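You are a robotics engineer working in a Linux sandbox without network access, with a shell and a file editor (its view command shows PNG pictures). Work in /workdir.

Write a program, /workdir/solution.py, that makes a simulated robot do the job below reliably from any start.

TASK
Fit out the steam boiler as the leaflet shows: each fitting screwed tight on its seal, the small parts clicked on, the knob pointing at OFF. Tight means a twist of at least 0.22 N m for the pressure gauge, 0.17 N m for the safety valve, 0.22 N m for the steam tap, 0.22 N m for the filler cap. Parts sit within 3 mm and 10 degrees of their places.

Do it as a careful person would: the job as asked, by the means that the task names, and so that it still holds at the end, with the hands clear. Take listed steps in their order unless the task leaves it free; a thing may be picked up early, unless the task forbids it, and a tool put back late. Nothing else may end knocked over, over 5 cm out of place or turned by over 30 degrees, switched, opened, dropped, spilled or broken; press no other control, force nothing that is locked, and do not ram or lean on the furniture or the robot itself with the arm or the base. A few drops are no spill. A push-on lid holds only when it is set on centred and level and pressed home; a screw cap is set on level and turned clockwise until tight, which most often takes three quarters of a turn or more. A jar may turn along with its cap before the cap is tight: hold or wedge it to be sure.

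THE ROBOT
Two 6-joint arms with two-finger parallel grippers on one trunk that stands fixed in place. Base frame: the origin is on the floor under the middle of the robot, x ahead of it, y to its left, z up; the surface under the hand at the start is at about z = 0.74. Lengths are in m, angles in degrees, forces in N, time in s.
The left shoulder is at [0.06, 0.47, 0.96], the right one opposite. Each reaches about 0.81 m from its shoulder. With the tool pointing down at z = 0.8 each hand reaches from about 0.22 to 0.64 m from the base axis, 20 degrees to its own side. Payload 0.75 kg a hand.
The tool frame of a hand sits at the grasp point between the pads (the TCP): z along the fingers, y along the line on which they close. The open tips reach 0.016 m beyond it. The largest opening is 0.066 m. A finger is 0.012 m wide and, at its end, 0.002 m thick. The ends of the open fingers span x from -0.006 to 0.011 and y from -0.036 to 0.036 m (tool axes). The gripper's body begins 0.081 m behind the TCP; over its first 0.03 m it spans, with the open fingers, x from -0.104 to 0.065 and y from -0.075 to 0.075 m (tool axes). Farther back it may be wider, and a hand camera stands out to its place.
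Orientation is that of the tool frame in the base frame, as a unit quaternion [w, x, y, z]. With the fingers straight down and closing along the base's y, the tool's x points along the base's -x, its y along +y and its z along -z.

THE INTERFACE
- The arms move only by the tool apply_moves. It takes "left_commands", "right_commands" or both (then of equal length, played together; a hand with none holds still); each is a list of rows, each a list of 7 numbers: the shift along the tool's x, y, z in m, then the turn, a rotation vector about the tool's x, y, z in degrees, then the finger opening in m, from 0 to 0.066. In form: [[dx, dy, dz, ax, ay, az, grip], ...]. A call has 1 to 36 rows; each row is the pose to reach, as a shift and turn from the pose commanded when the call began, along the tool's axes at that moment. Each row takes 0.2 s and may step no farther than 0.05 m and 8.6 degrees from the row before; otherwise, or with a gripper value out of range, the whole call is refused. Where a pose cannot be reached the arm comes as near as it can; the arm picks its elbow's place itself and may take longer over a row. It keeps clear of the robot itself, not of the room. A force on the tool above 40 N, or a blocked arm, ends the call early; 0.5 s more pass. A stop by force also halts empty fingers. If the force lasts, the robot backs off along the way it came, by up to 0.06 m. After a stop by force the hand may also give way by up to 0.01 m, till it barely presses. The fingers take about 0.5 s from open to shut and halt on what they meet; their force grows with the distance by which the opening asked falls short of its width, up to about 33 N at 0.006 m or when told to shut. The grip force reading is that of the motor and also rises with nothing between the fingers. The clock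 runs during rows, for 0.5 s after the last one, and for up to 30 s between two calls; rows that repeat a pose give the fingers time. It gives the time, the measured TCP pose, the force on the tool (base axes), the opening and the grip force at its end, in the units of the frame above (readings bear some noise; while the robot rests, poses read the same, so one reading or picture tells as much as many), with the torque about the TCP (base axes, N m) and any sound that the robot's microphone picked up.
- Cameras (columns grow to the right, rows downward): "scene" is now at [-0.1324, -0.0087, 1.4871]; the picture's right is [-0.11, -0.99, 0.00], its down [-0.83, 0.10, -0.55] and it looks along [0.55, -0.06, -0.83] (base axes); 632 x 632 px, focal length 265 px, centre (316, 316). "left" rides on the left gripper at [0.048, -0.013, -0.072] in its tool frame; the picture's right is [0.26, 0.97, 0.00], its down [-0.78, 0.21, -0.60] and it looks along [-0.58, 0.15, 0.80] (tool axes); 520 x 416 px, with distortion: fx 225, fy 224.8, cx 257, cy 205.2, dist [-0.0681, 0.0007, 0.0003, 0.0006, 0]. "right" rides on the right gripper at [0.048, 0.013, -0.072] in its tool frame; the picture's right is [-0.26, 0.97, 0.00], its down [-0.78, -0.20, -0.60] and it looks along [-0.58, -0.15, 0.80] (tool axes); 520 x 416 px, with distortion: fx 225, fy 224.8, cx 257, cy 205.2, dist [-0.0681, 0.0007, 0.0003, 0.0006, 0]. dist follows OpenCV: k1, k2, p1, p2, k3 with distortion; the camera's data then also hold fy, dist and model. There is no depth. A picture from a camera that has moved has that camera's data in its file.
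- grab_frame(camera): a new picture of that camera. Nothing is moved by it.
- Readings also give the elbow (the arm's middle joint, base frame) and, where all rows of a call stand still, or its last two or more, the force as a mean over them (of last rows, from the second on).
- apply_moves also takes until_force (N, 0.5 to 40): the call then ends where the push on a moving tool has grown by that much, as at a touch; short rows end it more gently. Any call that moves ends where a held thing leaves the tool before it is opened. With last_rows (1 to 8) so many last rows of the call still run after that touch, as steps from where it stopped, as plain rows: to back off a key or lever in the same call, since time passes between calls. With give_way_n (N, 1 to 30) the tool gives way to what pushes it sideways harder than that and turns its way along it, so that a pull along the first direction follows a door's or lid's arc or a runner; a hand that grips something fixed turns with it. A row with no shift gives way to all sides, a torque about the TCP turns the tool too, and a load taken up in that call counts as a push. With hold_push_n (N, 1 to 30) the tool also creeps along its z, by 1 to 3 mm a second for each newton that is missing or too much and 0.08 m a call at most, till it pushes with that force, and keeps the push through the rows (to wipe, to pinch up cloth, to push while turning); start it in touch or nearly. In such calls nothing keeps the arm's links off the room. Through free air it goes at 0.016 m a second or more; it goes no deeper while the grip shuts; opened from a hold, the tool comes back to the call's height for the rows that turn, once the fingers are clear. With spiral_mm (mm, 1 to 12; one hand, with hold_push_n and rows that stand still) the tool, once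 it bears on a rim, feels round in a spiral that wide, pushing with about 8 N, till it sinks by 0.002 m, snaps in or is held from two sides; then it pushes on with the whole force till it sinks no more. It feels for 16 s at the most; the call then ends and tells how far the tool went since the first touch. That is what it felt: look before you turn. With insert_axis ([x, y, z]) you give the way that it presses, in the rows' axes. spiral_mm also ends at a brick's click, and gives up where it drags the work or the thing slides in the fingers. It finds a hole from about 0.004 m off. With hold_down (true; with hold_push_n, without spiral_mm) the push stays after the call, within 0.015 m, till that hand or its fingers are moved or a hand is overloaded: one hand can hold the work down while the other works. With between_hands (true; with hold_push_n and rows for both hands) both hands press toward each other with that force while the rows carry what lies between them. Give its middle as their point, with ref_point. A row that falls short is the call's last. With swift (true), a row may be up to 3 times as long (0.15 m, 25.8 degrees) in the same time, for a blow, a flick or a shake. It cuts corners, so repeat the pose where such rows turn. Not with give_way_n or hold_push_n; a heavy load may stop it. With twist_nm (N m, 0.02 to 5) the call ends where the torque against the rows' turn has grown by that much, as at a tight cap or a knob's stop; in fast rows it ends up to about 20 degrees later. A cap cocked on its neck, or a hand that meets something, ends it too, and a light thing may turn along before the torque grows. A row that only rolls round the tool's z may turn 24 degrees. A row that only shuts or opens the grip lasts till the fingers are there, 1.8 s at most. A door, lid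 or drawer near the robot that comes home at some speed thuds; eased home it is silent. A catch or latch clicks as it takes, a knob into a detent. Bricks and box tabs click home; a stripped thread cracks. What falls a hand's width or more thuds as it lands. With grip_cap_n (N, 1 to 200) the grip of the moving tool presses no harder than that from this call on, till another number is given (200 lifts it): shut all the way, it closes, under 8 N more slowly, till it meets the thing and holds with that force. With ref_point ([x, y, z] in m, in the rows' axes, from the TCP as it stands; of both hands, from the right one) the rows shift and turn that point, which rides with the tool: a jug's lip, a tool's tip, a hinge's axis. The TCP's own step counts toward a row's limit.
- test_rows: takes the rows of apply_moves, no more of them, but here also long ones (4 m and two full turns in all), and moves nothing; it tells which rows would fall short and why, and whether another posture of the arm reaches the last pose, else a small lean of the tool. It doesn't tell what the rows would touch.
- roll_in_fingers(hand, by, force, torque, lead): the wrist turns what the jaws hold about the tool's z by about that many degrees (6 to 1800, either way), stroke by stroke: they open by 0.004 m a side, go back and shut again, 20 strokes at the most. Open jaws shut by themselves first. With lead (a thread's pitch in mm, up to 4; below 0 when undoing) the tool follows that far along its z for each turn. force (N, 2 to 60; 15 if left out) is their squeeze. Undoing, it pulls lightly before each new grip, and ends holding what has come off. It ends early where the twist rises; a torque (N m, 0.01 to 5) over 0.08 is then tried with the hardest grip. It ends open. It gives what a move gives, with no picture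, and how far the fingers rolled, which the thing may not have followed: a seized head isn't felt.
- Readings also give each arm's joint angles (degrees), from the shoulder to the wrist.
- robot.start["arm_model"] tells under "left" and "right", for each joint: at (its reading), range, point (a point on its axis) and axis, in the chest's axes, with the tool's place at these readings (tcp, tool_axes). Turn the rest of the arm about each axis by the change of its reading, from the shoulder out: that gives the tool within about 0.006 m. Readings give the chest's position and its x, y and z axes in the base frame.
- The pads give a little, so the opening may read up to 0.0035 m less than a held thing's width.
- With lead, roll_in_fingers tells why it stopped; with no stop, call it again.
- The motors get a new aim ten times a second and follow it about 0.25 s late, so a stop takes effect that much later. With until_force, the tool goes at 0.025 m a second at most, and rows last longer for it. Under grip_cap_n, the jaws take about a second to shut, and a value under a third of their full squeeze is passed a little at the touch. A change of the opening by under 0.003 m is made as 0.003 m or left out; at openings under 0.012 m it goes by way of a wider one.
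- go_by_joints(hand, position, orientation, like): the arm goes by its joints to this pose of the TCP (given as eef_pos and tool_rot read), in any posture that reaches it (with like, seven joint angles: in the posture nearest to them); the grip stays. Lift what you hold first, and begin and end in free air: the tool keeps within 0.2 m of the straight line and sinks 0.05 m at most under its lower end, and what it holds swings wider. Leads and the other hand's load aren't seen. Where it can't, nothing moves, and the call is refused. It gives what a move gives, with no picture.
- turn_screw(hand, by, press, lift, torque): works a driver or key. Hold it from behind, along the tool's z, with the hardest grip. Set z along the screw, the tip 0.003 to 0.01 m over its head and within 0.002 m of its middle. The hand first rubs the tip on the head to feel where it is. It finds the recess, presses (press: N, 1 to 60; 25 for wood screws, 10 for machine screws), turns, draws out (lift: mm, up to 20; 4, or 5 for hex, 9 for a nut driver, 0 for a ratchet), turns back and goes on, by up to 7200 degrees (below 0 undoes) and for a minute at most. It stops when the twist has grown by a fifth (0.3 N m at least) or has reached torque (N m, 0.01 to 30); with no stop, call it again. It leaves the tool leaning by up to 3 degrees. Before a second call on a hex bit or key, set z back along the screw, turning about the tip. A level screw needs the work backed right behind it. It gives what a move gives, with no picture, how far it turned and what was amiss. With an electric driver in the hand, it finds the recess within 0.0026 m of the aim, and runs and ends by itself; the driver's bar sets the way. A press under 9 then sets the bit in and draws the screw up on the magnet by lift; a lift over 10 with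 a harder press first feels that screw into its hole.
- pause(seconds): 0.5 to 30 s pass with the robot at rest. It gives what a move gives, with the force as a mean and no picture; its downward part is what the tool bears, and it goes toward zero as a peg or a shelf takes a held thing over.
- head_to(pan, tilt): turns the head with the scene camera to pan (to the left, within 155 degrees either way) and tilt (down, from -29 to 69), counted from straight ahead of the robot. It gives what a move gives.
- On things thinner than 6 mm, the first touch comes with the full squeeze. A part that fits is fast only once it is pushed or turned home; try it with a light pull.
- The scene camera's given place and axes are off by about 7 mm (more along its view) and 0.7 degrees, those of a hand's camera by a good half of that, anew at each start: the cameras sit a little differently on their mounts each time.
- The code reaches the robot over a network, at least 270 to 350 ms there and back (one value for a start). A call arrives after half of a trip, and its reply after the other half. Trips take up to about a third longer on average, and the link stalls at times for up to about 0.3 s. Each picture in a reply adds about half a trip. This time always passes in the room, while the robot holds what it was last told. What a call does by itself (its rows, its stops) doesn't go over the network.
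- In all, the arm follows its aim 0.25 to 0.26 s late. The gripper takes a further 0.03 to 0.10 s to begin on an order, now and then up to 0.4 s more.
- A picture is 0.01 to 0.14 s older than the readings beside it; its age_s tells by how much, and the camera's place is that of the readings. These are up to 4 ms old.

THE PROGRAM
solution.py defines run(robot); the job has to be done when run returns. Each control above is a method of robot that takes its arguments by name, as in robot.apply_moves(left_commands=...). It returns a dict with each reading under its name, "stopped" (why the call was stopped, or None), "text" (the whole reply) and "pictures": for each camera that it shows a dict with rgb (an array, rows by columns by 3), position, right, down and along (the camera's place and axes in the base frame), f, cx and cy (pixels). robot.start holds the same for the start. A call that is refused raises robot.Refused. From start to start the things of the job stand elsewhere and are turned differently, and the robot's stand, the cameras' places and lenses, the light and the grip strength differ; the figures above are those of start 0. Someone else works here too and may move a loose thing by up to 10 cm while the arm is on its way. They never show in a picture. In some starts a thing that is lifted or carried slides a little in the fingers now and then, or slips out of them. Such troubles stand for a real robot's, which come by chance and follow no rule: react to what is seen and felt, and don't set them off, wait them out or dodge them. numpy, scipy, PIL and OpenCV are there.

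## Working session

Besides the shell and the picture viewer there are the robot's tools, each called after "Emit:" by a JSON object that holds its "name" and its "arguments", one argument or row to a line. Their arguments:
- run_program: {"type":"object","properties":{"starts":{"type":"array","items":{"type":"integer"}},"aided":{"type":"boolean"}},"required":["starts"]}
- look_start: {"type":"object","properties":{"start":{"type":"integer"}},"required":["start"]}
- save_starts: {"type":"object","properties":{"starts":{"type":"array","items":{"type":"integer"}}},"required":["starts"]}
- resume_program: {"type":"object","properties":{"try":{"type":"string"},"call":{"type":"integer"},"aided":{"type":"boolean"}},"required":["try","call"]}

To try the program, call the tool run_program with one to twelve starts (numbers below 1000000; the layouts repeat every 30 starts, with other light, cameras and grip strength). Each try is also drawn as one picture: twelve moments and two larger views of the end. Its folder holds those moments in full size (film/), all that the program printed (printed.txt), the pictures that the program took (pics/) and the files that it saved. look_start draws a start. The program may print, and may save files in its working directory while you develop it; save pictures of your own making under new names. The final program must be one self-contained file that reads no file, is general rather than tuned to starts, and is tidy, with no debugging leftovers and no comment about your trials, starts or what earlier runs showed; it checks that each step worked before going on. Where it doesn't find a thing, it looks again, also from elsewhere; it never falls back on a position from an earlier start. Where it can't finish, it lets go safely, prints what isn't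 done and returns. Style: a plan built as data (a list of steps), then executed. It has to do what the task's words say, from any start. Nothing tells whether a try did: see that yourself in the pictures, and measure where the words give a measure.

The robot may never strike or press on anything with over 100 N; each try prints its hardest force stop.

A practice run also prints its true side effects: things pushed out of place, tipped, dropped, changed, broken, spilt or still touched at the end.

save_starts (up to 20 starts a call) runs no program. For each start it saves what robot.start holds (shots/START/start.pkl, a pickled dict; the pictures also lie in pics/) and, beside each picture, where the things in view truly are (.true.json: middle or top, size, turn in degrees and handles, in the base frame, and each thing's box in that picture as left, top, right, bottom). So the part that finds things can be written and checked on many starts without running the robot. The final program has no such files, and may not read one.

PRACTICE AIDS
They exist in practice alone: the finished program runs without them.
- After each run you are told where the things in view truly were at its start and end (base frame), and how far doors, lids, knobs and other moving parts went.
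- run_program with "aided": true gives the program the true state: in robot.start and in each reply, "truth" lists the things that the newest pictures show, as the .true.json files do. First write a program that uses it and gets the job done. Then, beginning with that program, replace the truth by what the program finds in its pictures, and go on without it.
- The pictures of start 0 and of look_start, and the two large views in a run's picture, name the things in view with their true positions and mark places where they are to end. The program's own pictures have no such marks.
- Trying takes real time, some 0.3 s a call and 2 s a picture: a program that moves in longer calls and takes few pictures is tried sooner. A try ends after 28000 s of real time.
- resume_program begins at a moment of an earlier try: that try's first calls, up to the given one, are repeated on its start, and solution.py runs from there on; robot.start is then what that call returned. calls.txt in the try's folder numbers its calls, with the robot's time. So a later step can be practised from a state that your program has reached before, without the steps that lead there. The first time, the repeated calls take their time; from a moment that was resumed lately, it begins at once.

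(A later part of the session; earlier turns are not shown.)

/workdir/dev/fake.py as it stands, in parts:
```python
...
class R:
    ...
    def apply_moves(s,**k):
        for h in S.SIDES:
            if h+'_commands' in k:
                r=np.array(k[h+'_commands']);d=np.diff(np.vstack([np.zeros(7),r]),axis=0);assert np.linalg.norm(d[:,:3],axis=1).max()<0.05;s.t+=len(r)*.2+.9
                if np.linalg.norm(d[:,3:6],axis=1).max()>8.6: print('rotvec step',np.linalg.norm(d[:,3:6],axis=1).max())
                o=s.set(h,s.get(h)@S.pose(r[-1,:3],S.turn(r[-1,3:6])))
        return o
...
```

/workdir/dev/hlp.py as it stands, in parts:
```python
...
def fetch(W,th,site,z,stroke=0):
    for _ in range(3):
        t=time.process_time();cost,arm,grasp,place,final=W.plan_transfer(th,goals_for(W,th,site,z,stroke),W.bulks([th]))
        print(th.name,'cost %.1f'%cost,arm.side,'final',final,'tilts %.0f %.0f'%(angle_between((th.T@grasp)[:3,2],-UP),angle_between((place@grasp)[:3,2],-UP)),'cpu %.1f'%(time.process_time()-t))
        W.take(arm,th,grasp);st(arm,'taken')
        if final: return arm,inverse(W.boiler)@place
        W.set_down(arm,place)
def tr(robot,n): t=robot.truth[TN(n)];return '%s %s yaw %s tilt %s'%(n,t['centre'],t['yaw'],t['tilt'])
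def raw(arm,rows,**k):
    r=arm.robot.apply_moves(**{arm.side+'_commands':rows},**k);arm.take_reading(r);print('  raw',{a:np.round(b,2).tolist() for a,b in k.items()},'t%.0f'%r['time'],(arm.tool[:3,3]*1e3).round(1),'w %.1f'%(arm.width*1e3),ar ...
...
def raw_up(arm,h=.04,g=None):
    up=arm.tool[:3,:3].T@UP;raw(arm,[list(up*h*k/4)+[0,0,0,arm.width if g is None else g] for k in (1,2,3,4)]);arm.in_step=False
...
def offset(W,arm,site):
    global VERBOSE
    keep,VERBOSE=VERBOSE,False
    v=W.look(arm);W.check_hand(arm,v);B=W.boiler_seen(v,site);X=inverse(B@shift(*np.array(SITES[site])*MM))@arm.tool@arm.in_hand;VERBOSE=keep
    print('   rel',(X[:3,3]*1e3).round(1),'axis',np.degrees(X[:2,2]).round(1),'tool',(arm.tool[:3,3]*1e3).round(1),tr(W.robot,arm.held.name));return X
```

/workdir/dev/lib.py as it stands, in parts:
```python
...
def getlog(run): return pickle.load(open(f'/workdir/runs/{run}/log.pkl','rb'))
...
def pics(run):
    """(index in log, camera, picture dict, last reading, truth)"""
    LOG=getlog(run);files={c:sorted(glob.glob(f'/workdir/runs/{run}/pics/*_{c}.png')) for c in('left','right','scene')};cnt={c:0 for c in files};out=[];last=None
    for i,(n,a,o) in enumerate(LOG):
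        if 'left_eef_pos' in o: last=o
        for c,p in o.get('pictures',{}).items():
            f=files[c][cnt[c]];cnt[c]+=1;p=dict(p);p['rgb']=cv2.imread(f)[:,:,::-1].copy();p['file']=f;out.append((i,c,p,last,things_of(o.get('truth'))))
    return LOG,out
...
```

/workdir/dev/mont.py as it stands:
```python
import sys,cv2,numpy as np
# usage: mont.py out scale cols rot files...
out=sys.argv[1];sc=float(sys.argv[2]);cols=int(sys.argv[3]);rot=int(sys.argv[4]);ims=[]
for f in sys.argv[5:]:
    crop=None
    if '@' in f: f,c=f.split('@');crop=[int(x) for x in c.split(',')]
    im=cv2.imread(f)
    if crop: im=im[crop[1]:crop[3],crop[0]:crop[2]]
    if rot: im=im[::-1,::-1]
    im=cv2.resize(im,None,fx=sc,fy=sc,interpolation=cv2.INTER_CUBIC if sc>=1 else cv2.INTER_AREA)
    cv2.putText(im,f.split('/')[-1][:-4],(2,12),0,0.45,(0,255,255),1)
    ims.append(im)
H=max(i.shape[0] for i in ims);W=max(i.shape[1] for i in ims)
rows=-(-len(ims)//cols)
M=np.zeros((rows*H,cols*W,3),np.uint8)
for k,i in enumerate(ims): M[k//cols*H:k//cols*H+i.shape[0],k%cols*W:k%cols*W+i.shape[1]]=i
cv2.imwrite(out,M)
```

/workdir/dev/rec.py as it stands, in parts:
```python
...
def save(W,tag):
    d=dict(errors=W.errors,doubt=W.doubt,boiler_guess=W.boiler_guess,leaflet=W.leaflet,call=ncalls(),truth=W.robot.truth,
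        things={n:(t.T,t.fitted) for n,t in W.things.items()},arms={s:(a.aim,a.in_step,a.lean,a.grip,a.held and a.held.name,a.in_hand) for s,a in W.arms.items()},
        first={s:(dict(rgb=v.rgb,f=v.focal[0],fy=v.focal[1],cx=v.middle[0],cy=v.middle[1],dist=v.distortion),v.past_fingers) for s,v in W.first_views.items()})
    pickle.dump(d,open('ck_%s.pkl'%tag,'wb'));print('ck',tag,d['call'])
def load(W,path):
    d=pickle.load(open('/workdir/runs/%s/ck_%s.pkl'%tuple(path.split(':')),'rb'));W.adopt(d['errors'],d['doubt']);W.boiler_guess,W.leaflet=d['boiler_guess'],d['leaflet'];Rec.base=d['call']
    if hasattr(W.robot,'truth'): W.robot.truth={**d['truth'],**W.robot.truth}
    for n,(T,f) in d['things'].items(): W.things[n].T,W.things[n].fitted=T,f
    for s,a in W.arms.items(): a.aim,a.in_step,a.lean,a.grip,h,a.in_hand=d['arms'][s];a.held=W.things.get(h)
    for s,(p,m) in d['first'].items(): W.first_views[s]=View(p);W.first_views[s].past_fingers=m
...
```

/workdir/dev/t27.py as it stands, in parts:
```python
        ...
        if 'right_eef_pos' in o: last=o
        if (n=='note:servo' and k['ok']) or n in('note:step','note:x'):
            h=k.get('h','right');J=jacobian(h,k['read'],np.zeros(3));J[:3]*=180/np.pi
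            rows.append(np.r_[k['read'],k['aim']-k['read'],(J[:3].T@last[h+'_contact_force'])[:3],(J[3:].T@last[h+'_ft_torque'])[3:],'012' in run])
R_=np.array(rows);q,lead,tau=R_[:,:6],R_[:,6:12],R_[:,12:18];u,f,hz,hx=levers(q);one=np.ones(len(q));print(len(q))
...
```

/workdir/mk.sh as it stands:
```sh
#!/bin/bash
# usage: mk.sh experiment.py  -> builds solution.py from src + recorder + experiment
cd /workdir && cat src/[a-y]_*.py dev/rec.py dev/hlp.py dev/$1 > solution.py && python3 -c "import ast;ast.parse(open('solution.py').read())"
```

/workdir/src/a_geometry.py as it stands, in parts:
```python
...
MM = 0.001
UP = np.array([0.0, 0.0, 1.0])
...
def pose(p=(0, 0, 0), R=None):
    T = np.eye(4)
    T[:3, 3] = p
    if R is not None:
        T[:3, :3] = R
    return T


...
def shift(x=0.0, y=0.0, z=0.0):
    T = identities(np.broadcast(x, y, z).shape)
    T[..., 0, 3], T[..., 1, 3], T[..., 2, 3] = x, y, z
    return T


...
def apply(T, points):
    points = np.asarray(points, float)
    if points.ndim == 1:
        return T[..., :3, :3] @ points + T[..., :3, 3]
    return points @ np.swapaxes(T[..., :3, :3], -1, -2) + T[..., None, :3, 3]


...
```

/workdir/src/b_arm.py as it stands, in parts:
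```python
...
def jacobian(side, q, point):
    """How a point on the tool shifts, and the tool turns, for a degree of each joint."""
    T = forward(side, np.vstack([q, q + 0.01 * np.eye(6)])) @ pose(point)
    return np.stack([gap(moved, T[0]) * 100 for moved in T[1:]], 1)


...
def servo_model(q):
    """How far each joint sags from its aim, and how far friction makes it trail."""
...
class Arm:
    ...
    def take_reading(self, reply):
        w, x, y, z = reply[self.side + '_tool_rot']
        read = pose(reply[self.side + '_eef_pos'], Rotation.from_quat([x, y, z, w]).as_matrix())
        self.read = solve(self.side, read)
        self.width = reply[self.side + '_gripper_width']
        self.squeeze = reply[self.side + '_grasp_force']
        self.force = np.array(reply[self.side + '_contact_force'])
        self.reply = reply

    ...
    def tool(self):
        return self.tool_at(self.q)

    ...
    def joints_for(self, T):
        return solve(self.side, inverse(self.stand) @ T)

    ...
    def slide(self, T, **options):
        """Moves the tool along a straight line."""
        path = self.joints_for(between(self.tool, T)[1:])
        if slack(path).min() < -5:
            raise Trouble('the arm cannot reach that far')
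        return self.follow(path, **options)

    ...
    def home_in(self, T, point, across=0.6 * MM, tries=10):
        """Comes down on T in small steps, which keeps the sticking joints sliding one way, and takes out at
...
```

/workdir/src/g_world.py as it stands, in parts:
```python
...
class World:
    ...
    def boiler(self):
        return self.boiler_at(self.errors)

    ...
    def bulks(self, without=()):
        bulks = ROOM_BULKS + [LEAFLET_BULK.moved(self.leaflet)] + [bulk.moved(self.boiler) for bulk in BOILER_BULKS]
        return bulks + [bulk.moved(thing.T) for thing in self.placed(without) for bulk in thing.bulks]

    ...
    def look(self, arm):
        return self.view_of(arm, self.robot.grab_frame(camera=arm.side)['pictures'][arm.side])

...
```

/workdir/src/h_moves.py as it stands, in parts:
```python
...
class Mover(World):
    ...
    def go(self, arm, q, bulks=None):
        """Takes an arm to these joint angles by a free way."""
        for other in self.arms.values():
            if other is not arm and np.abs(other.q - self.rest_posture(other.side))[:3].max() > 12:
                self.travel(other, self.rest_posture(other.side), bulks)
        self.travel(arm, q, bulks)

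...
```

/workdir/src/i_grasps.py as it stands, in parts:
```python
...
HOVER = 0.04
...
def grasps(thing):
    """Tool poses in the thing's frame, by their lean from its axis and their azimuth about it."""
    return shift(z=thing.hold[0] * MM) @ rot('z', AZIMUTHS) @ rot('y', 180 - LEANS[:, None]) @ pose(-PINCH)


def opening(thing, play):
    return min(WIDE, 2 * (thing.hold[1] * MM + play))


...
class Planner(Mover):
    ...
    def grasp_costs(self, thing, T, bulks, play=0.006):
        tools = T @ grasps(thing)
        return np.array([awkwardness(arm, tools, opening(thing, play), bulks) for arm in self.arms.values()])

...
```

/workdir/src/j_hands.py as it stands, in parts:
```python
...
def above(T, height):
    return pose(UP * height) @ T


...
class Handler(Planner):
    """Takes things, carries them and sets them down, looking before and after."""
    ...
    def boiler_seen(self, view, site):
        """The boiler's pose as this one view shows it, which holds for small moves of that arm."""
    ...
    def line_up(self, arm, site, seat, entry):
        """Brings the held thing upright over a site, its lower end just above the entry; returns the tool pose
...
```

View /tmp/m.png

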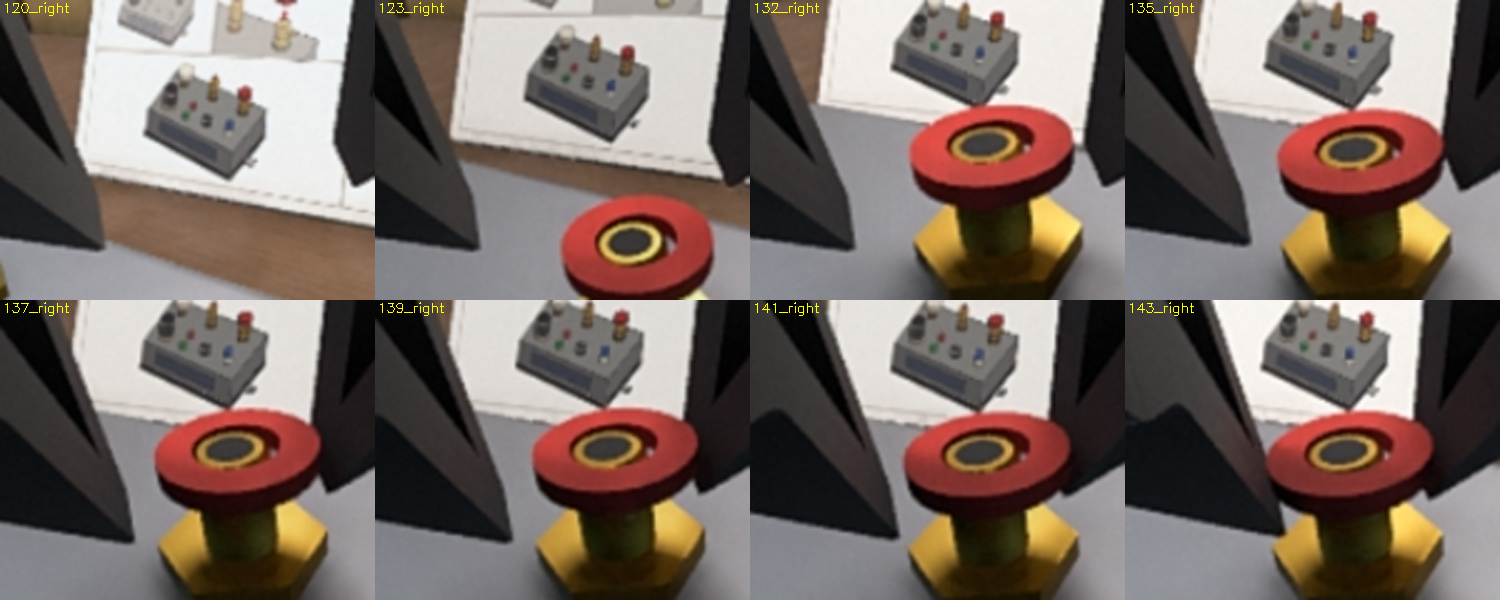

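View /workdir/runs/026_start0/film.png

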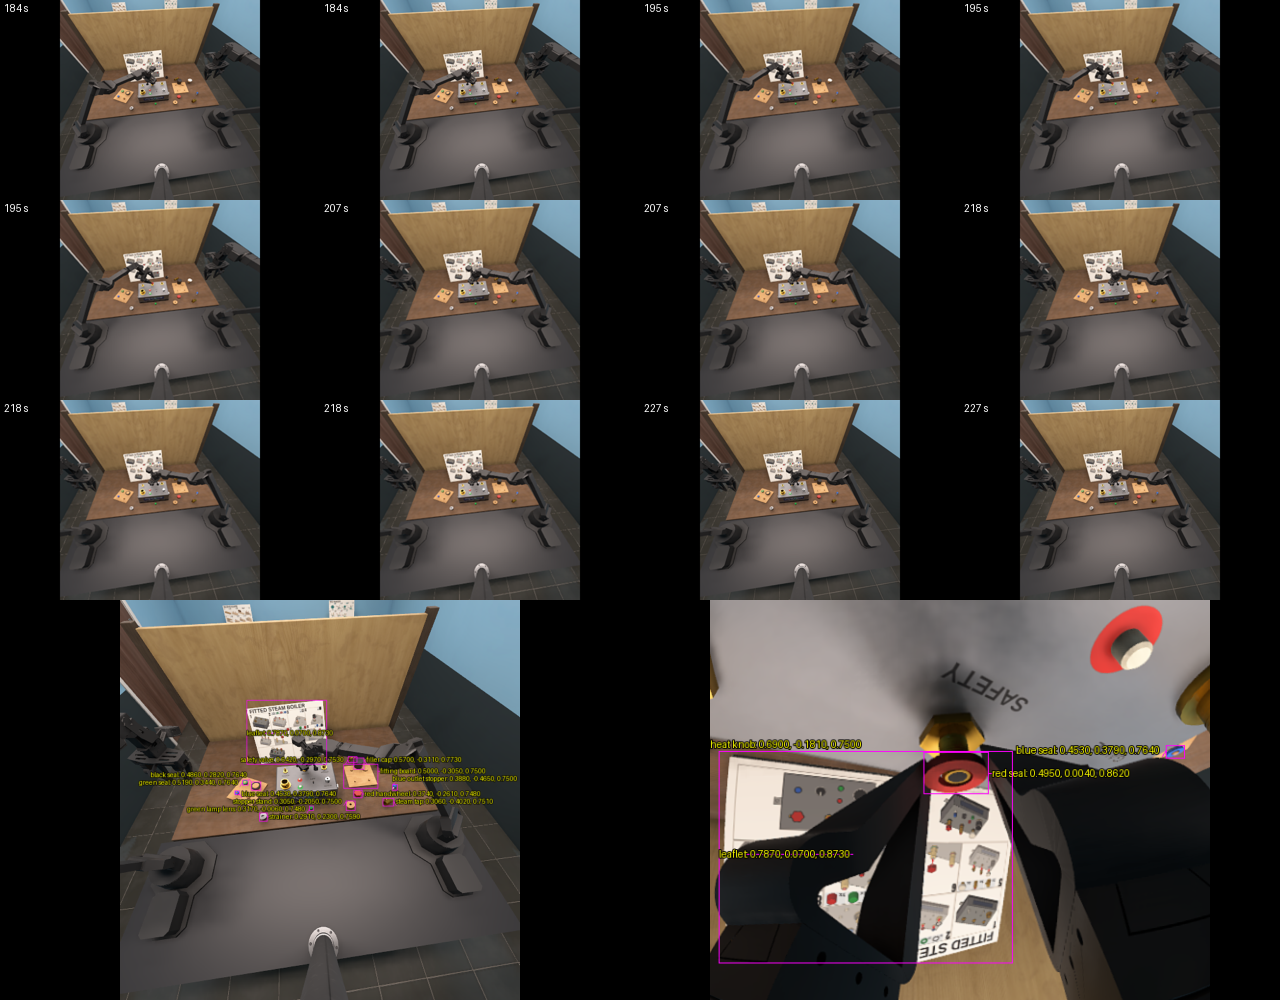

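```bash
cd /workdir/dev && cat > e13.py <<'E'
def main(robot):
    W=Handler(robot);load(W,'013_start0:survey');arm=W.arms['right'];down=(arm.tool[:3,:3].T@-UP).tolist()
    raw(arm,[[0,0,0,0,0,0,0]]*3,grip_cap_n=200)
    for f in (3,6,10,15,22,30):
        raw(arm,[[0,0,0,0,0,0,0]]*8,hold_push_n=f,insert_axis=down);W.look(arm);print(f,tr(robot,'red seal'))
        if robot.truth['red seal']['centre'][2]<0.854: break
    raw(arm,[[0,0,0,0,0,0,0.034]]*3);W.look(arm);print(tr(robot,'red seal'))
E
cd .. && ./mk.sh e13.py
```

```text
(no output)
```

Emit:
{"name": "resume_program", "arguments": {
  "try": "026_start0",
  "call": 112,
  "aided": true
}}

```text
start 0: the program ran to its end; ended at 248 s after 15 calls; force stops 1, the hardest at 55 N; side effects: none; picture: runs/027_start0/film.png
truly, at the start (base frame, m): blue seal middle [0.454, 0.379, 0.764], turned -118.0 degrees; red seal middle [0.421, 0.317, 0.764], turned -118.0 degrees; green seal middle [0.52, 0.344, 0.764], turned -118.0 degrees; black seal middle [0.487, 0.282, 0.764], turned -118.0 degrees; strainer middle [0.291, 0.23, 0.759], turned 105.0 degrees; pressure gauge middle [0.568, -0.437, 0.762], turned 49.0 degrees; safety valve middle [0.642, -0.297, 0.753], turned 118.0 degrees; steam tap middle [0.306, -0.402, 0.751], turned 27.0 degrees; filler cap middle [0.57, -0.311, 0.773], turned 96.0 degrees; red handwheel middle [0.374, -0.261, 0.748], turned -95.0 degrees; green lamp lens middle [0.317, -0.006, 0.748], turned -40.0 degrees; heat knob middle [0.69, -0.181, 0.75], turned -176.0 degrees; blue outlet stopper middle [0.388, -0.465, 0.75], turned -123.0 degrees; stopper stand middle [0.305, -0.205, 0.75], turned -90.0 degrees; seal board middle [0.473, 0.329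, 0.754], turned -118.0 degrees
truly, at the end (base frame, m): blue seal middle [0.453, 0.379, 0.764], turned -118.0 degrees; red seal middle [0.495, 0.006, 0.859], turned -67.0 degrees; green seal middle [0.519, 0.344, 0.764], turned -118.0 degrees; black seal middle [0.486, 0.282, 0.764], turned -118.0 degrees; strainer middle [0.291, 0.23, 0.759], turned 105.0 degrees; pressure gauge middle [0.568, -0.437, 0.762], turned 49.0 degrees; safety valve middle [0.642, -0.297, 0.753], turned 118.0 degrees; steam tap middle [0.306, -0.402, 0.751], turned 27.0 degrees; filler cap middle [0.57, -0.311, 0.773], turned 96.0 degrees; red handwheel middle [0.374, -0.261, 0.748], turned -95.0 degrees; green lamp lens middle [0.317, -0.006, 0.748], turned -40.0 degrees; heat knob middle [0.69, -0.181, 0.75], turned -176.0 degrees; blue outlet stopper middle [0.388, -0.465, 0.75], turned -123.0 degrees; leaflet middle [0.787, 0.07, 0.873], turned -85.0 degrees; stopper stand middle [0.305, -0.205, 0.75], turned -90.0 degrees; fitting board middle [0.5, -0.305, 0.75], turned -90.0 degrees
  raw {'grip_cap_n': 200} t228 [492.    3.7 866.5] w 23.8 [-12. -13.   1.] []
  raw {'hold_push_n': 3, 'insert_axis': [0.5, 0.0, 0.87]} t231 [492.6   4.4 866.5] w 23.8 [-4. -6.  7.] []
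3 red seal [0.496, 0.005, 0.861] yaw -70.0 tilt 1
  raw {'hold_push_n': 6, 'insert_axis': [0.5, 0.0, 0.87]} t234 [492.6   4.6 866.4] w 23.8 [-0. -1. 11.] []
6 red seal [0.496, 0.005, 0.861] yaw -70.0 tilt 1
  raw {'hold_push_n': 10, 'insert_axis': [0.5, 0.0, 0.87]} t237 [492.9   5.5 865.6] w 23.8 [-5. -5. 13.] []
10 red seal [0.496, 0.006, 0.861] yaw -70.0 tilt 1
  raw {'hold_push_n': 15, 'insert_axis': [0.5, 0.0, 0.87]} t240 [492.9   5.6 864.7] w 23.8 [-5. -6. 18.] []
15 red seal [0.496, 0.006, 0.86] yaw -69.0 tilt 2
  raw {'hold_push_n': 22, 'insert_axis': [0.5, 0.0, 0.87]} t243 [493.5   6.3 861.7] w 23.8 [-12. -12.  26.] []
22 red seal [0.495, 0.006, 0.859] yaw -67.0 tilt 10
!! apply_moves 245.2 stopped in row 4 (right hand): the force on the tool passed its limit at 55 N (the readings are from after the stop); the commanded pose is now the measured one ['stops so far: 1, the hardest at 55 N', 'stopped in row 4 (right hand): the force on the tool passed its limit at 55 N (the readings are from after the stop); the commanded pose is now the measured one']
  raw {'hold_push_n': 30, 'insert_axis': [0.5, 0.0, 0.87]} t245 [493.1   6.  862.1] w 23.8 [2. 4. 5.] ['stops so far: 1, the hardest at 55 N', 'stopped in row 4 (right hand): the force on the tool passed its limit at 55 N (the readings are from after the stop); the commanded pose is now the measured one']
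30 red seal [0.495, 0.006, 0.859] yaw -67.0 tilt 10
  raw {} t247 [493.    6.  862.2] w 33.6 [-6. -5. -0.] ['stops so far: 1, the hardest at 55 N']
red seal [0.495, 0.006, 0.859] yaw -67.0 tilt 10
```

```bash
cd /workdir/dev; TH="red seal,seal board" BASE=52 python3 show.py 018_start0 96 100 | sed 's/rows.*M \[/M[/' | cut -c1-200; P=../runs/027_start0/pics;  python3 mont.py /tmp/m.png 3 4 1 $(for f in $(ls $P/*.png | tail -7); do echo $f@200,125,320,235; done) ../runs/018_start0/pics/119_left.png@200,125,320,235
```

```text
96 apply l t192.1 M[ 0.09 -0.05 -0.02]  |red se [0.418, 0.318, 0.796] yaw -116.0 tilt 0 |seal b [0.467, 0.332, 0.754] yaw -117.0 tilt 0
97 apply l t194.6 M[ 0.21  0.38 -0.05]  |red se [0.418, 0.318, 0.773] yaw -117.0 tilt 0 |seal b [0.467, 0.332, 0.754] yaw -117.0 tilt 0
98 apply l t196.0 M[-0.16 -0.33  0.06]  |red se [0.419, 0.318, 0.767] yaw -115.0 tilt 23 |seal b [0.467, 0.332, 0.754] yaw -117.0 tilt 0
99 apply l t197.3 M[-0.07 -0.39 -0.09]  |red se [0.419, 0.318, 0.767] yaw -115.0 tilt 23 |seal b [0.467, 0.332, 0.754] yaw -117.0 tilt 0
```

View /tmp/m.png

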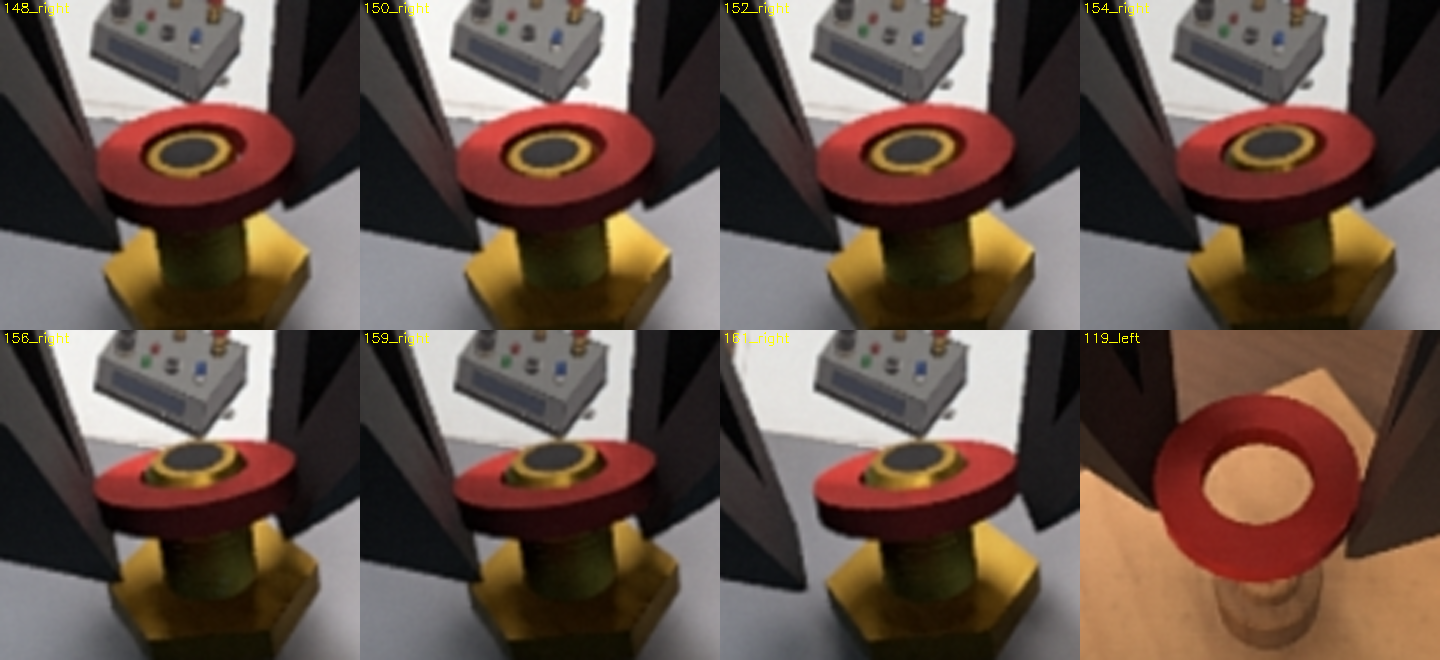

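```bash
cd /workdir/dev && cat > e12.py <<'E'
def main(robot):
    global VERBOSE
    VERBOSE=False
    W=Handler(robot);load(W,'013_start0:survey')
    for n,site,entry in (('green seal','STEAM',23),('blue seal','GAUGE',23),('black seal','WATER',31)):
        th=W.things[n];arm,seat=fetch(W,th,site,13)
        seated=W.line_up(arm,site,seat,(entry+1)*MM);X=offset(W,arm,site);save(W,n[:-5]);down=(arm.tool[:3,:3].T@-UP).tolist()
        for f in (1,3,6,10,15):
            arm.take_reading(robot.apply_moves(**{arm.side+'_commands':[[0]*7]*8},hold_push_n=f,insert_axis=down));print(f,end='');X=offset(W,arm,site)
            if X[2,3]<.012: break
        th.T=arm.tool@arm.in_hand;arm.held=None;arm.grip=opening(th,.005)
        raw(arm,[[0,0,0,0,0,0,arm.grip]]*3);raw_up(arm,.07,arm.grip);W.look(arm);print(tr(robot,n))
E
cd .. && ./mk.sh e12.py
```

```text
(no output)
```

Emit:
{"name": "resume_program", "arguments": {
  "try": "013_start0",
  "call": 52,
  "aided": true
}}

```text
start 0: the program ran to its end; ended at 276 s after 93 calls; force stops 0; side effects: none; picture: runs/028_start0/film.png
truly, at the start (base frame, m): blue seal middle [0.454, 0.379, 0.764], turned -118.0 degrees; red seal middle [0.421, 0.317, 0.764], turned -118.0 degrees; green seal middle [0.52, 0.344, 0.764], turned -118.0 degrees; black seal middle [0.487, 0.282, 0.764], turned -118.0 degrees; strainer middle [0.291, 0.23, 0.759], turned 105.0 degrees; pressure gauge middle [0.568, -0.437, 0.762], turned 49.0 degrees; safety valve middle [0.642, -0.297, 0.753], turned 118.0 degrees; steam tap middle [0.306, -0.402, 0.751], turned 27.0 degrees; filler cap middle [0.57, -0.311, 0.773], turned 96.0 degrees; red handwheel middle [0.374, -0.261, 0.748], turned -95.0 degrees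; green lamp lens middle [0.317, -0.006, 0.748], turned -40.0 degrees; heat knob middle [0.69, -0.181, 0.75], turned -176.0 degrees; blue outlet stopper middle [0.388, -0.465, 0.75], turned -123.0 degrees; stopper stand middle [0.305, -0.205, 0.75], turned -90.0 degrees; seal board middle [0.473, 0.329, 0.754], turned -118.0 degrees
truly, at the end (base frame, m): red seal middle [0.421, 0.316, 0.764], turned -117.0 degrees; black seal middle [0.486, 0.283, 0.768], turned -121.0 degrees; strainer middle [0.291, 0.23, 0.759], turned 105.0 degrees; pressure gauge middle [0.568, -0.437, 0.762], turned 49.0 degrees; safety valve middle [0.642, -0.297, 0.753], turned 118.0 degrees; steam tap middle [0.306, -0.402, 0.751], turned 27.0 degrees; filler cap middle [0.57, -0.311, 0.773], turned 96.0 degrees; red handwheel middle [0.374, -0.261, 0.748], turned -95.0 degrees; red lamp lens middle [0.598, 0.043, 0.748], turned 179.0 degrees; green lamp lens middle [0.317, -0.006, 0.748], turned -40.0 degrees; heat knob middle [0.69, -0.181, 0.75], turned -176.0 degrees; blue outlet stopper middle [0.388, -0.465, 0.75], turned -123.0 degrees; seal board middle [0.473, 0.33, 0.754], turned -117.0 degrees; leaflet middle [0.787, 0.07, 0.873], turned -85.0 degrees; stopper stand middle [0.305, -0.205, 0.75], turned -90.0 degrees; fitting board middle [0.5, -0.305, 0.75], turned -90.0 degrees
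89.6 877.4] green seal [0.494, -0.095, 0.868] yaw -86.0 tilt 9
6   rel [-0.9 -0.8 27.6] axis [0.4 1. ] tool [487.6 -89.6 877.5] green seal [0.494, -0.095, 0.868] yaw -86.0 tilt 9
10   rel [-0.5 -0.9 27.6] axis [0.4 1. ] tool [488.  -89.9 877.4] green seal [0.494, -0.095, 0.868] yaw -86.0 tilt 10
15   rel [ 1.4 -2.8 26.4] axis [-0.1  2.3] tool [489.7 -91.3 876. ] green seal [0.496, -0.097, 0.867] yaw -86.0 tilt 10
  raw {} t194 [489.5 -87.  854.6] w 39.5 [ 3. -1.  8.] []
  raw {} t196 [491.3 -77.5 881.7] w 39.9 [-3.  2. -9.] []
green seal [0.497, -0.1, 0.858] yaw -109.0 tilt 64
blue seal cost 0.9 left final True tilts 0 0 cpu 0.2
  taken t217 w 22.0 g 18.9 F [ 1. -0. -9.] []
   rel [-0.3  0.6 25.5] axis [-0.9  0.1] tool [487.9 106.7 873.8] blue seal [0.495, 0.106, 0.867] yaw 136.0 tilt 2
ck blue 120
1   rel [ 1.3 -0.7 24.8] axis [-1.3  0.6] tool [489.4 105.3 873.2] blue seal [0.496, 0.105, 0.867] yaw 136.0 tilt 2
3   rel [ 2.2 -1.3 22.7] axis [3.8 0.2] tool [490.2 104.8 870.5] blue seal [0.497, 0.104, 0.865] yaw 138.0 tilt 4
6   rel [ 2.3 -1.  22.1] axis [ 9.4 -0.6] tool [491.  104.8 869.7] blue seal [0.497, 0.104, 0.864] yaw 140.0 tilt 11
10   rel [ 2.4 -0.8 21.2] axis [16.4 -1.9] tool [491.8 105.2 867.8] blue seal [0.498, 0.105, 0.863] yaw 142.0 tilt 18
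15   rel [ 1.2 -0.6 17.4] axis [17.2 -1.9] tool [491.5 105.1 862.1] blue seal [0.498, 0.105, 0.861] yaw 132.0 tilt 51
  raw {} t253 [491.3 104.3 853.6] w 33.3 [ 15. -10.  16.] []
  raw {} t255 [487.4 107.4 892.2] w 33.3 [-5.  3. -8.] []
blue seal [0.498, 0.105, 0.86] yaw 131.0 tilt 52
black seal cost 0.6 left final True tilts 0 0 cpu 0.3
!! apply_moves 275.8 stopped in row 8 (left hand): the held thing left the tool; the commanded pose is now the measured one ['stopped in row 8 (left hand): the held thing left the tool; the commanded pose is now the measured one']
Traceback (most recent call last):
  File "solution.py", line 1496, in run
    try: main(Rec(robot))
         ~~~~^^^^^^^^^^^^
  File "solution.py", line 1567, in main
    th=W.things[n];arm,seat=fetch(W,th,site,13)
                            ~~~~~^^^^^^^^^^^^^^
  File "solution.py", line 1538, in fetch
    W.take(arm,th,grasp);st(arm,'taken')
    ~~~~~~^^^^^^^^^^^^^^
  File "solution.py", line 1411, in take
    self.slide(arm, above(arm.tool, HOVER), 0.12)
    ~~~~~~~~~~^^^^^^^^^^^^^^^^^^^^^^^^^^^^^^^^^^^
  File "solution.py", line 1416, in slide
    raise Trouble(f'the {arm.side} arm was stopped')
<run_path>.Trouble: the left arm was stopped
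```

```bash
cd /workdir/dev; head -8 ../runs/028_start0/printed.txt | cut -c1-170; P=../runs/028_start0/pics; ls $P/*.png | xargs -n1 basename | tr '\n' ' '; python3 mont.py /tmp/m.png 1.6 6 1 $(for f in $(ls $P/*.png | tail -n +4| head -30); do echo $f@180,110,340,260; done)
```

```text
green seal cost 2.3 left final True tilts 45 45 cpu 0.2
  taken t156 w 13.6 g 17.0 F [16.  1. -9.] []
   rel [-1.  -0.8 27.6] axis [0.  0.6] tool [487.7 -89.6 877.4] green seal [0.494, -0.095, 0.868] yaw -86.0 tilt 9
ck green 80
1   rel [-1.1 -0.7 27.6] axis [0.2 0.7] tool [487.7 -89.5 877.4] green seal [0.494, -0.095, 0.868] yaw -86.0 tilt 9
3   rel [-1.  -1.  27.7] axis [0.4 0.6] tool [487.6 -89.6 877.4] green seal [0.494, -0.095, 0.868] yaw -86.0 tilt 9
6   rel [-0.9 -0.8 27.6] axis [0.4 1. ] tool [487.6 -89.6 877.5] green seal [0.494, -0.095, 0.868] yaw -86.0 tilt 9
10   rel [-0.5 -0.9 27.6] axis [0.4 1. ] tool [488.  -89.9 877.4] green seal [0.494, -0.095, 0.868] yaw -86.0 tilt 10
071_right.png 075_left.png 077_left.png 085_left.png 088_left.png 090_left.png 103_left.png 106_left.png 108_left.png 110_left.png 112_left.png 115_left.png 118_left.png 122_left.png 124_left.png 133_left.png 135_left.png 138_left.png 148_left.png 151_left.png 153_left.png 155_left.png 157_left.png 159_left.png 163_left.png 166_left.png 169_left.png 
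```

View /tmp/m.png

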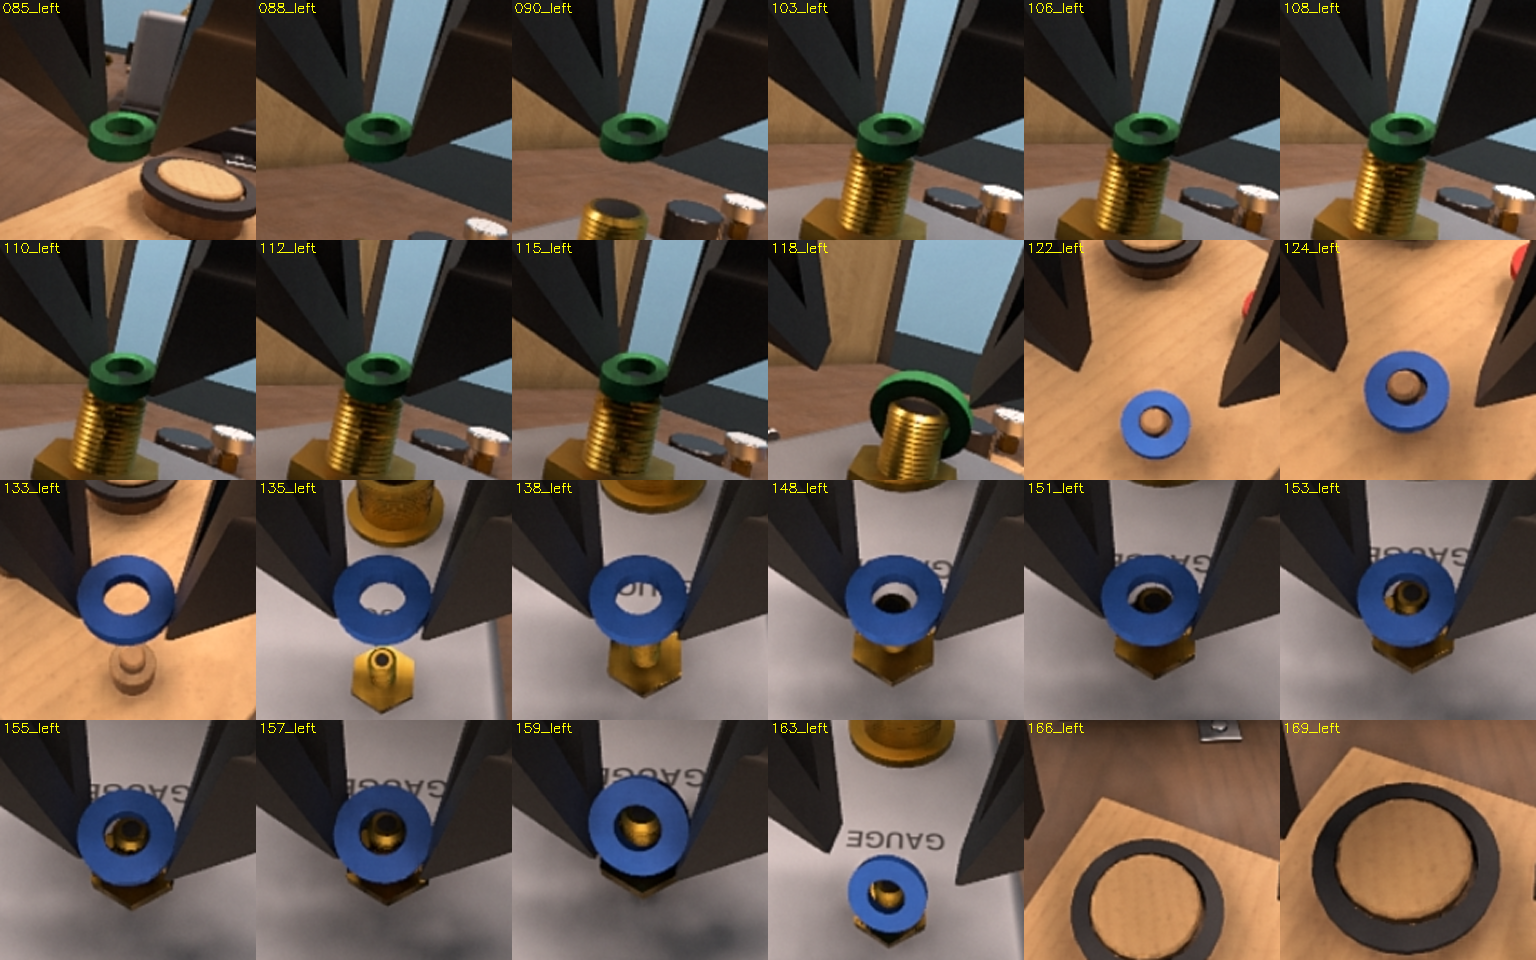

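```bash
cd /workdir/dev && TH="green seal" BASE=52 python3 show.py 028_start0 60 67 | sed 's/rows.*} p/p/' | cut -c1-170;TH="black seal" BASE=52 python3 show.py 028_start0 142 147 | sed 's/rows.*} p/p/' | cut -c1-250; cat > e13.py <<'E'
def main(robot):
    W=Handler(robot);load(W,'013_start0:survey')
    for a in W.arms.values(): a.in_step=False
    arm=W.arms['left'];th=W.things['red seal'];th.T=W.boiler@shift(.056,0,.020);arm.grip=.019
    c=W.grasp_costs(th,th.T,W.bulks([th]))[0];G=grasps(th);i=np.unravel_index(c.argmin(),c.shape);R=(th.T@G[i])[:3,:3]
    corner=np.array([.00917 if (R.T@-UP)[0]>0 else -.00065,0,.016]);print(R.T@-UP)
    tgt=lambda B:pose(apply(B,[.056,0,.024]),R)@pose(-corner)
    W.go(arm,arm.joints_for(above(tgt(W.boiler),HOVER)))
    for h in (.016,.008):
        target=tgt(W.boiler_seen(W.look(arm),'SAFETY'));W.slide(arm,above(target,h),.1)
    arm.home_in(target,corner);W.look(arm);down=(arm.tool[:3,:3].T@-UP).tolist()
    for f in (2,5,9,13,17,21,25):
        raw(arm,[[0,0,0,0,0,0,.019]]*8,hold_push_n=f,insert_axis=down);W.look(arm);print(f,tr(robot,'red seal'))
        if robot.truth['red seal']['centre'][2]<0.848: break
    raw_up(arm,.06,.019);W.look(arm);print(tr(robot,'red seal'))
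E
cd .. && ./mk.sh e13.py
```

```text
60 apply l t149.9 p [526.2 351.7 778.9] w 44.1 g 0.1 F [-14.  -0.   6.] M [-0.18  0.25 -0.25]  |green  [0.52, 0.344, 0.764] yaw -118.0 tilt 0
61 apply l t150.9 p [526.5 351.8 776.4] w 44.1 g 0.1 F [-16.  -0.   6.] M [-0.14  0.26 -0.3 ]  |green  [0.52, 0.344, 0.764] yaw -118.0 tilt 0
62 apply l t152.8 p [528.1 352.6 775.8] w 27.3 g 18.2 F [-11.  -0.   5.] M [ 0.03 -0.03 -0.01]  |green  [0.522, 0.344, 0.764] yaw -117.0 tilt 0
63 apply l t155.9 p [526.1 351.9 815. ] w 13.6 g 17.0 F [16.  1. -9.] M [ 0.13 -0.32  0.31]  |green  [0.52, 0.344, 0.798] yaw -117.0 tilt 0
64 grab_ l t0.0  |green  [0.52, 0.344, 0.798] yaw -117.0 tilt 0
65 apply l t160.8 p [501.1 -83.  926. ] w 13.6 g 17.6 F [ 4. -3.  6.] M [ 0.26  0.26 -0.22]  |green  [0.498, -0.094, 0.908] yaw -86.0 tilt 9
66 grab_ l t0.0  |green  [0.499, -0.094, 0.908] yaw -86.0 tilt 9
67 apply l t163.7 p [498.3 -85.5 899.2] w 13.6 g 17.6 F [ 4. -3.  5.] M [ 0.26  0.28 -0.28]  |green  [0.495, -0.096, 0.882] yaw -86.0 tilt 9
142 apply l t270.0 p [486.6 278.2 775.4] w 66.1 g 0.1 F [-2.  2.  6.] M [ 0.23  0.36 -0.05]  |black  [0.487, 0.282, 0.764] yaw -116.0 tilt 0
143 apply l t271.1 p [486.1 278.1 774. ] w 66.1 g 0.1 F [-1.  1.  5.] M [ 0.09  0.4  -0.02]  |black  [0.487, 0.282, 0.764] yaw -116.0 tilt 0
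144 apply l t273.0 p [486.8 277.9 772.8] w 49.7 g 18.1 F [ 4. -1.  4.] M [0.09 0.4  0.01]  |black  [0.488, 0.283, 0.764] yaw -116.0 tilt 0
145 apply l t275.8 p [485.5 277.7 790.6] w 18.9 g 0.1 F [-7.  2.  1.] M [-0.01 -0.33  0.  ] stopped in row 8 (left hand): the held thing left the tool; the commanded pose is now the measured one |black  [0.487, 0.283, 0.77] yaw -122.0 tilt 0
```

Emit:
{"name": "resume_program", "arguments": {
  "try": "023_start0",
  "call": 86,
  "aided": true
}}

```text
start 0: the program ran to its end; ended at 234 s after 27 calls; force stops 0; side effects: boiler safety seal is still touched; picture: runs/029_start0/film.png
truly, at the start (base frame, m): blue seal middle [0.454, 0.379, 0.764], turned -118.0 degrees; red seal middle [0.421, 0.317, 0.764], turned -118.0 degrees; green seal middle [0.52, 0.344, 0.764], turned -118.0 degrees; black seal middle [0.487, 0.282, 0.764], turned -118.0 degrees; strainer middle [0.291, 0.23, 0.759], turned 105.0 degrees; pressure gauge middle [0.568, -0.437, 0.762], turned 49.0 degrees; safety valve middle [0.642, -0.297, 0.753], turned 118.0 degrees; steam tap middle [0.306, -0.402, 0.751], turned 27.0 degrees; filler cap middle [0.57, -0.311, 0.773], turned 96.0 degrees; red handwheel middle [0.374, -0.261, 0.748], turned -95.0 degrees; green lamp lens middle [0.317, -0.006, 0.748], turned -40.0 degrees; heat knob middle [0.69, -0.181, 0.75], turned -176.0 degrees; blue outlet stopper middle [0.388, -0.465, 0.75], turned -123.0 degrees; stopper stand middle [0.305, -0.205, 0.75], turned -90.0 degrees; seal board middle [0.473, 0.329, 0.754], turned -118.0 degrees
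truly, at the end (base frame, m): blue seal middle [0.453, 0.379, 0.764], turned -118.0 degrees; red seal middle [0.495, 0.006, 0.858], turned -56.0 degrees; green seal middle [0.519, 0.344, 0.764], turned -118.0 degrees; black seal middle [0.486, 0.282, 0.764], turned -118.0 degrees; strainer middle [0.291, 0.23, 0.759], turned 105.0 degrees; pressure gauge middle [0.568, -0.437, 0.762], turned 49.0 degrees; safety valve middle [0.642, -0.297, 0.753], turned 118.0 degrees; steam tap middle [0.306, -0.402, 0.751], turned 27.0 degrees; filler cap middle [0.57, -0.311, 0.773], turned 96.0 degrees; red handwheel middle [0.374, -0.261, 0.748], turned -95.0 degrees; green lamp lens middle [0.317, -0.006, 0.748], turned -40.0 degrees; heat knob middle [0.69, -0.181, 0.75], turned -176.0 degrees; blue outlet stopper middle [0.388, -0.465, 0.75], turned -123.0 degrees; leaflet middle [0.787, 0.07, 0.873], turned -85.0 degrees; stopper stand middle [0.305, -0.205, 0.75], turned -90.0 degrees; fitting board middle [0.5, -0.305, 0.75], turned -90.0 degrees
[0.38 0.   0.92]
 #1 boiler 0.57 [-1.8  0.6 -0.2  0.1 -0.3  0. ]
 #2 boiler 0.58 [-1.7  0.7 -0.9 -0.1 -0.1 -0.1]
  raw {'hold_push_n': 2, 'insert_axis': [0.38, -0.0, 0.93]} t212 [494.2   1.7 878.1] w 19.2 [-3.  2.  4.] []
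2 red seal [0.496, 0.004, 0.86] yaw -70.0 tilt 10
  raw {'hold_push_n': 5, 'insert_axis': [0.38, -0.0, 0.93]} t215 [494.7   1.2 877.2] w 19.2 [ 6. -7. 10.] []
5 red seal [0.496, 0.005, 0.86] yaw -70.0 tilt 14
  raw {'hold_push_n': 9, 'insert_axis': [0.38, -0.0, 0.93]} t218 [495.7   0.  876. ] w 19.2 [ 1. -1. 11.] []
9 red seal [0.495, 0.005, 0.859] yaw -70.0 tilt 18
  raw {'hold_push_n': 13, 'insert_axis': [0.38, -0.0, 0.93]} t221 [499.4  -3.5 868.4] w 19.9 [ 9. -8. 13.] []
13 red seal [0.495, 0.005, 0.859] yaw -70.0 tilt 25
  raw {'hold_push_n': 17, 'insert_axis': [0.38, -0.0, 0.93]} t224 [501.   -5.7 864.9] w 19.2 [ 10. -10.  21.] []
17 red seal [0.495, 0.005, 0.859] yaw -70.0 tilt 25
  raw {'hold_push_n': 21, 'insert_axis': [0.38, -0.0, 0.93]} t227 [504.   -8.1 857. ] w 20.3 [ 8. -7. 22.] []
21 red seal [0.495, 0.005, 0.858] yaw -70.0 tilt 24
  raw {'hold_push_n': 25, 'insert_axis': [0.38, -0.0, 0.93]} t230 [504.5  -9.  855.5] w 20.3 [ 4. -2. 31.] []
25 red seal [0.495, 0.005, 0.858] yaw -69.0 tilt 23
  raw {} t233 [500.   -2.8 857.8] w 21.3 [-7.  8. -5.] []
red seal [0.495, 0.006, 0.858] yaw -56.0 tilt 16
```

```bash
cd /workdir/dev && cat > t28.py <<'E'
from lib import *
D=[]
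for run in sorted(glob.glob('/workdir/runs/01[2-9]_*'))+['/workdir/runs/028_start0']:
    try: L=getlog(run.split('/')[-1])
    except Exception: continue
    last=None
    for n,k,o in L:
        if 'left_eef_pos' in o: last=o
        if n=='note:servo' and k['ok']:
            h=k['h'];J=jacobian(h,k['read'],np.zeros(3));J=np.vstack([J[:3]*180/np.pi,J[3:]])
            w=np.r_[last[h+'_contact_force'],last[h+'_ft_torque']];D.append(np.r_[k['aim']-k['read'],J.T@w,k['read']])
D=np.array(D);print(len(D));lead,tau,q=D[:,:6],D[:,6:12],D[:,12:]
sag,fr=servo_model(q)
import matplotlib;matplotlib.use('Agg');import matplotlib.pyplot as P
f,ax=P.subplots(2,3,figsize=(14,8))
for j in range(6):
    x=lead[:,j]+sag[:,j];A=np.c_[x,np.ones(len(x))];c=np.linalg.lstsq(A,tau[:,j],rcond=None)[0]
    print(j,'K %.1f'%(-c[0]*57.3),'res %.3f of %.3f'%((tau[:,j]-A@c).std(),tau[:,j].std()),'lead sd %.2f'%x.std());ax.flat[j].plot(x,tau[:,j],'.',ms=3)
P.tight_layout();P.savefig('/tmp/m.png',dpi=80)
E
python3 t28.py
```

```text
380Traceback (most recent call last):
  File "/workdir/dev/t28.py", line 14, in <module>
    import matplotlib;matplotlib.use('Agg');import matplotlib.pyplot as P
    ^^^^^^^^^^^^^^^^^
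ModuleNotFoundError: No module named 'matplotlib'
```

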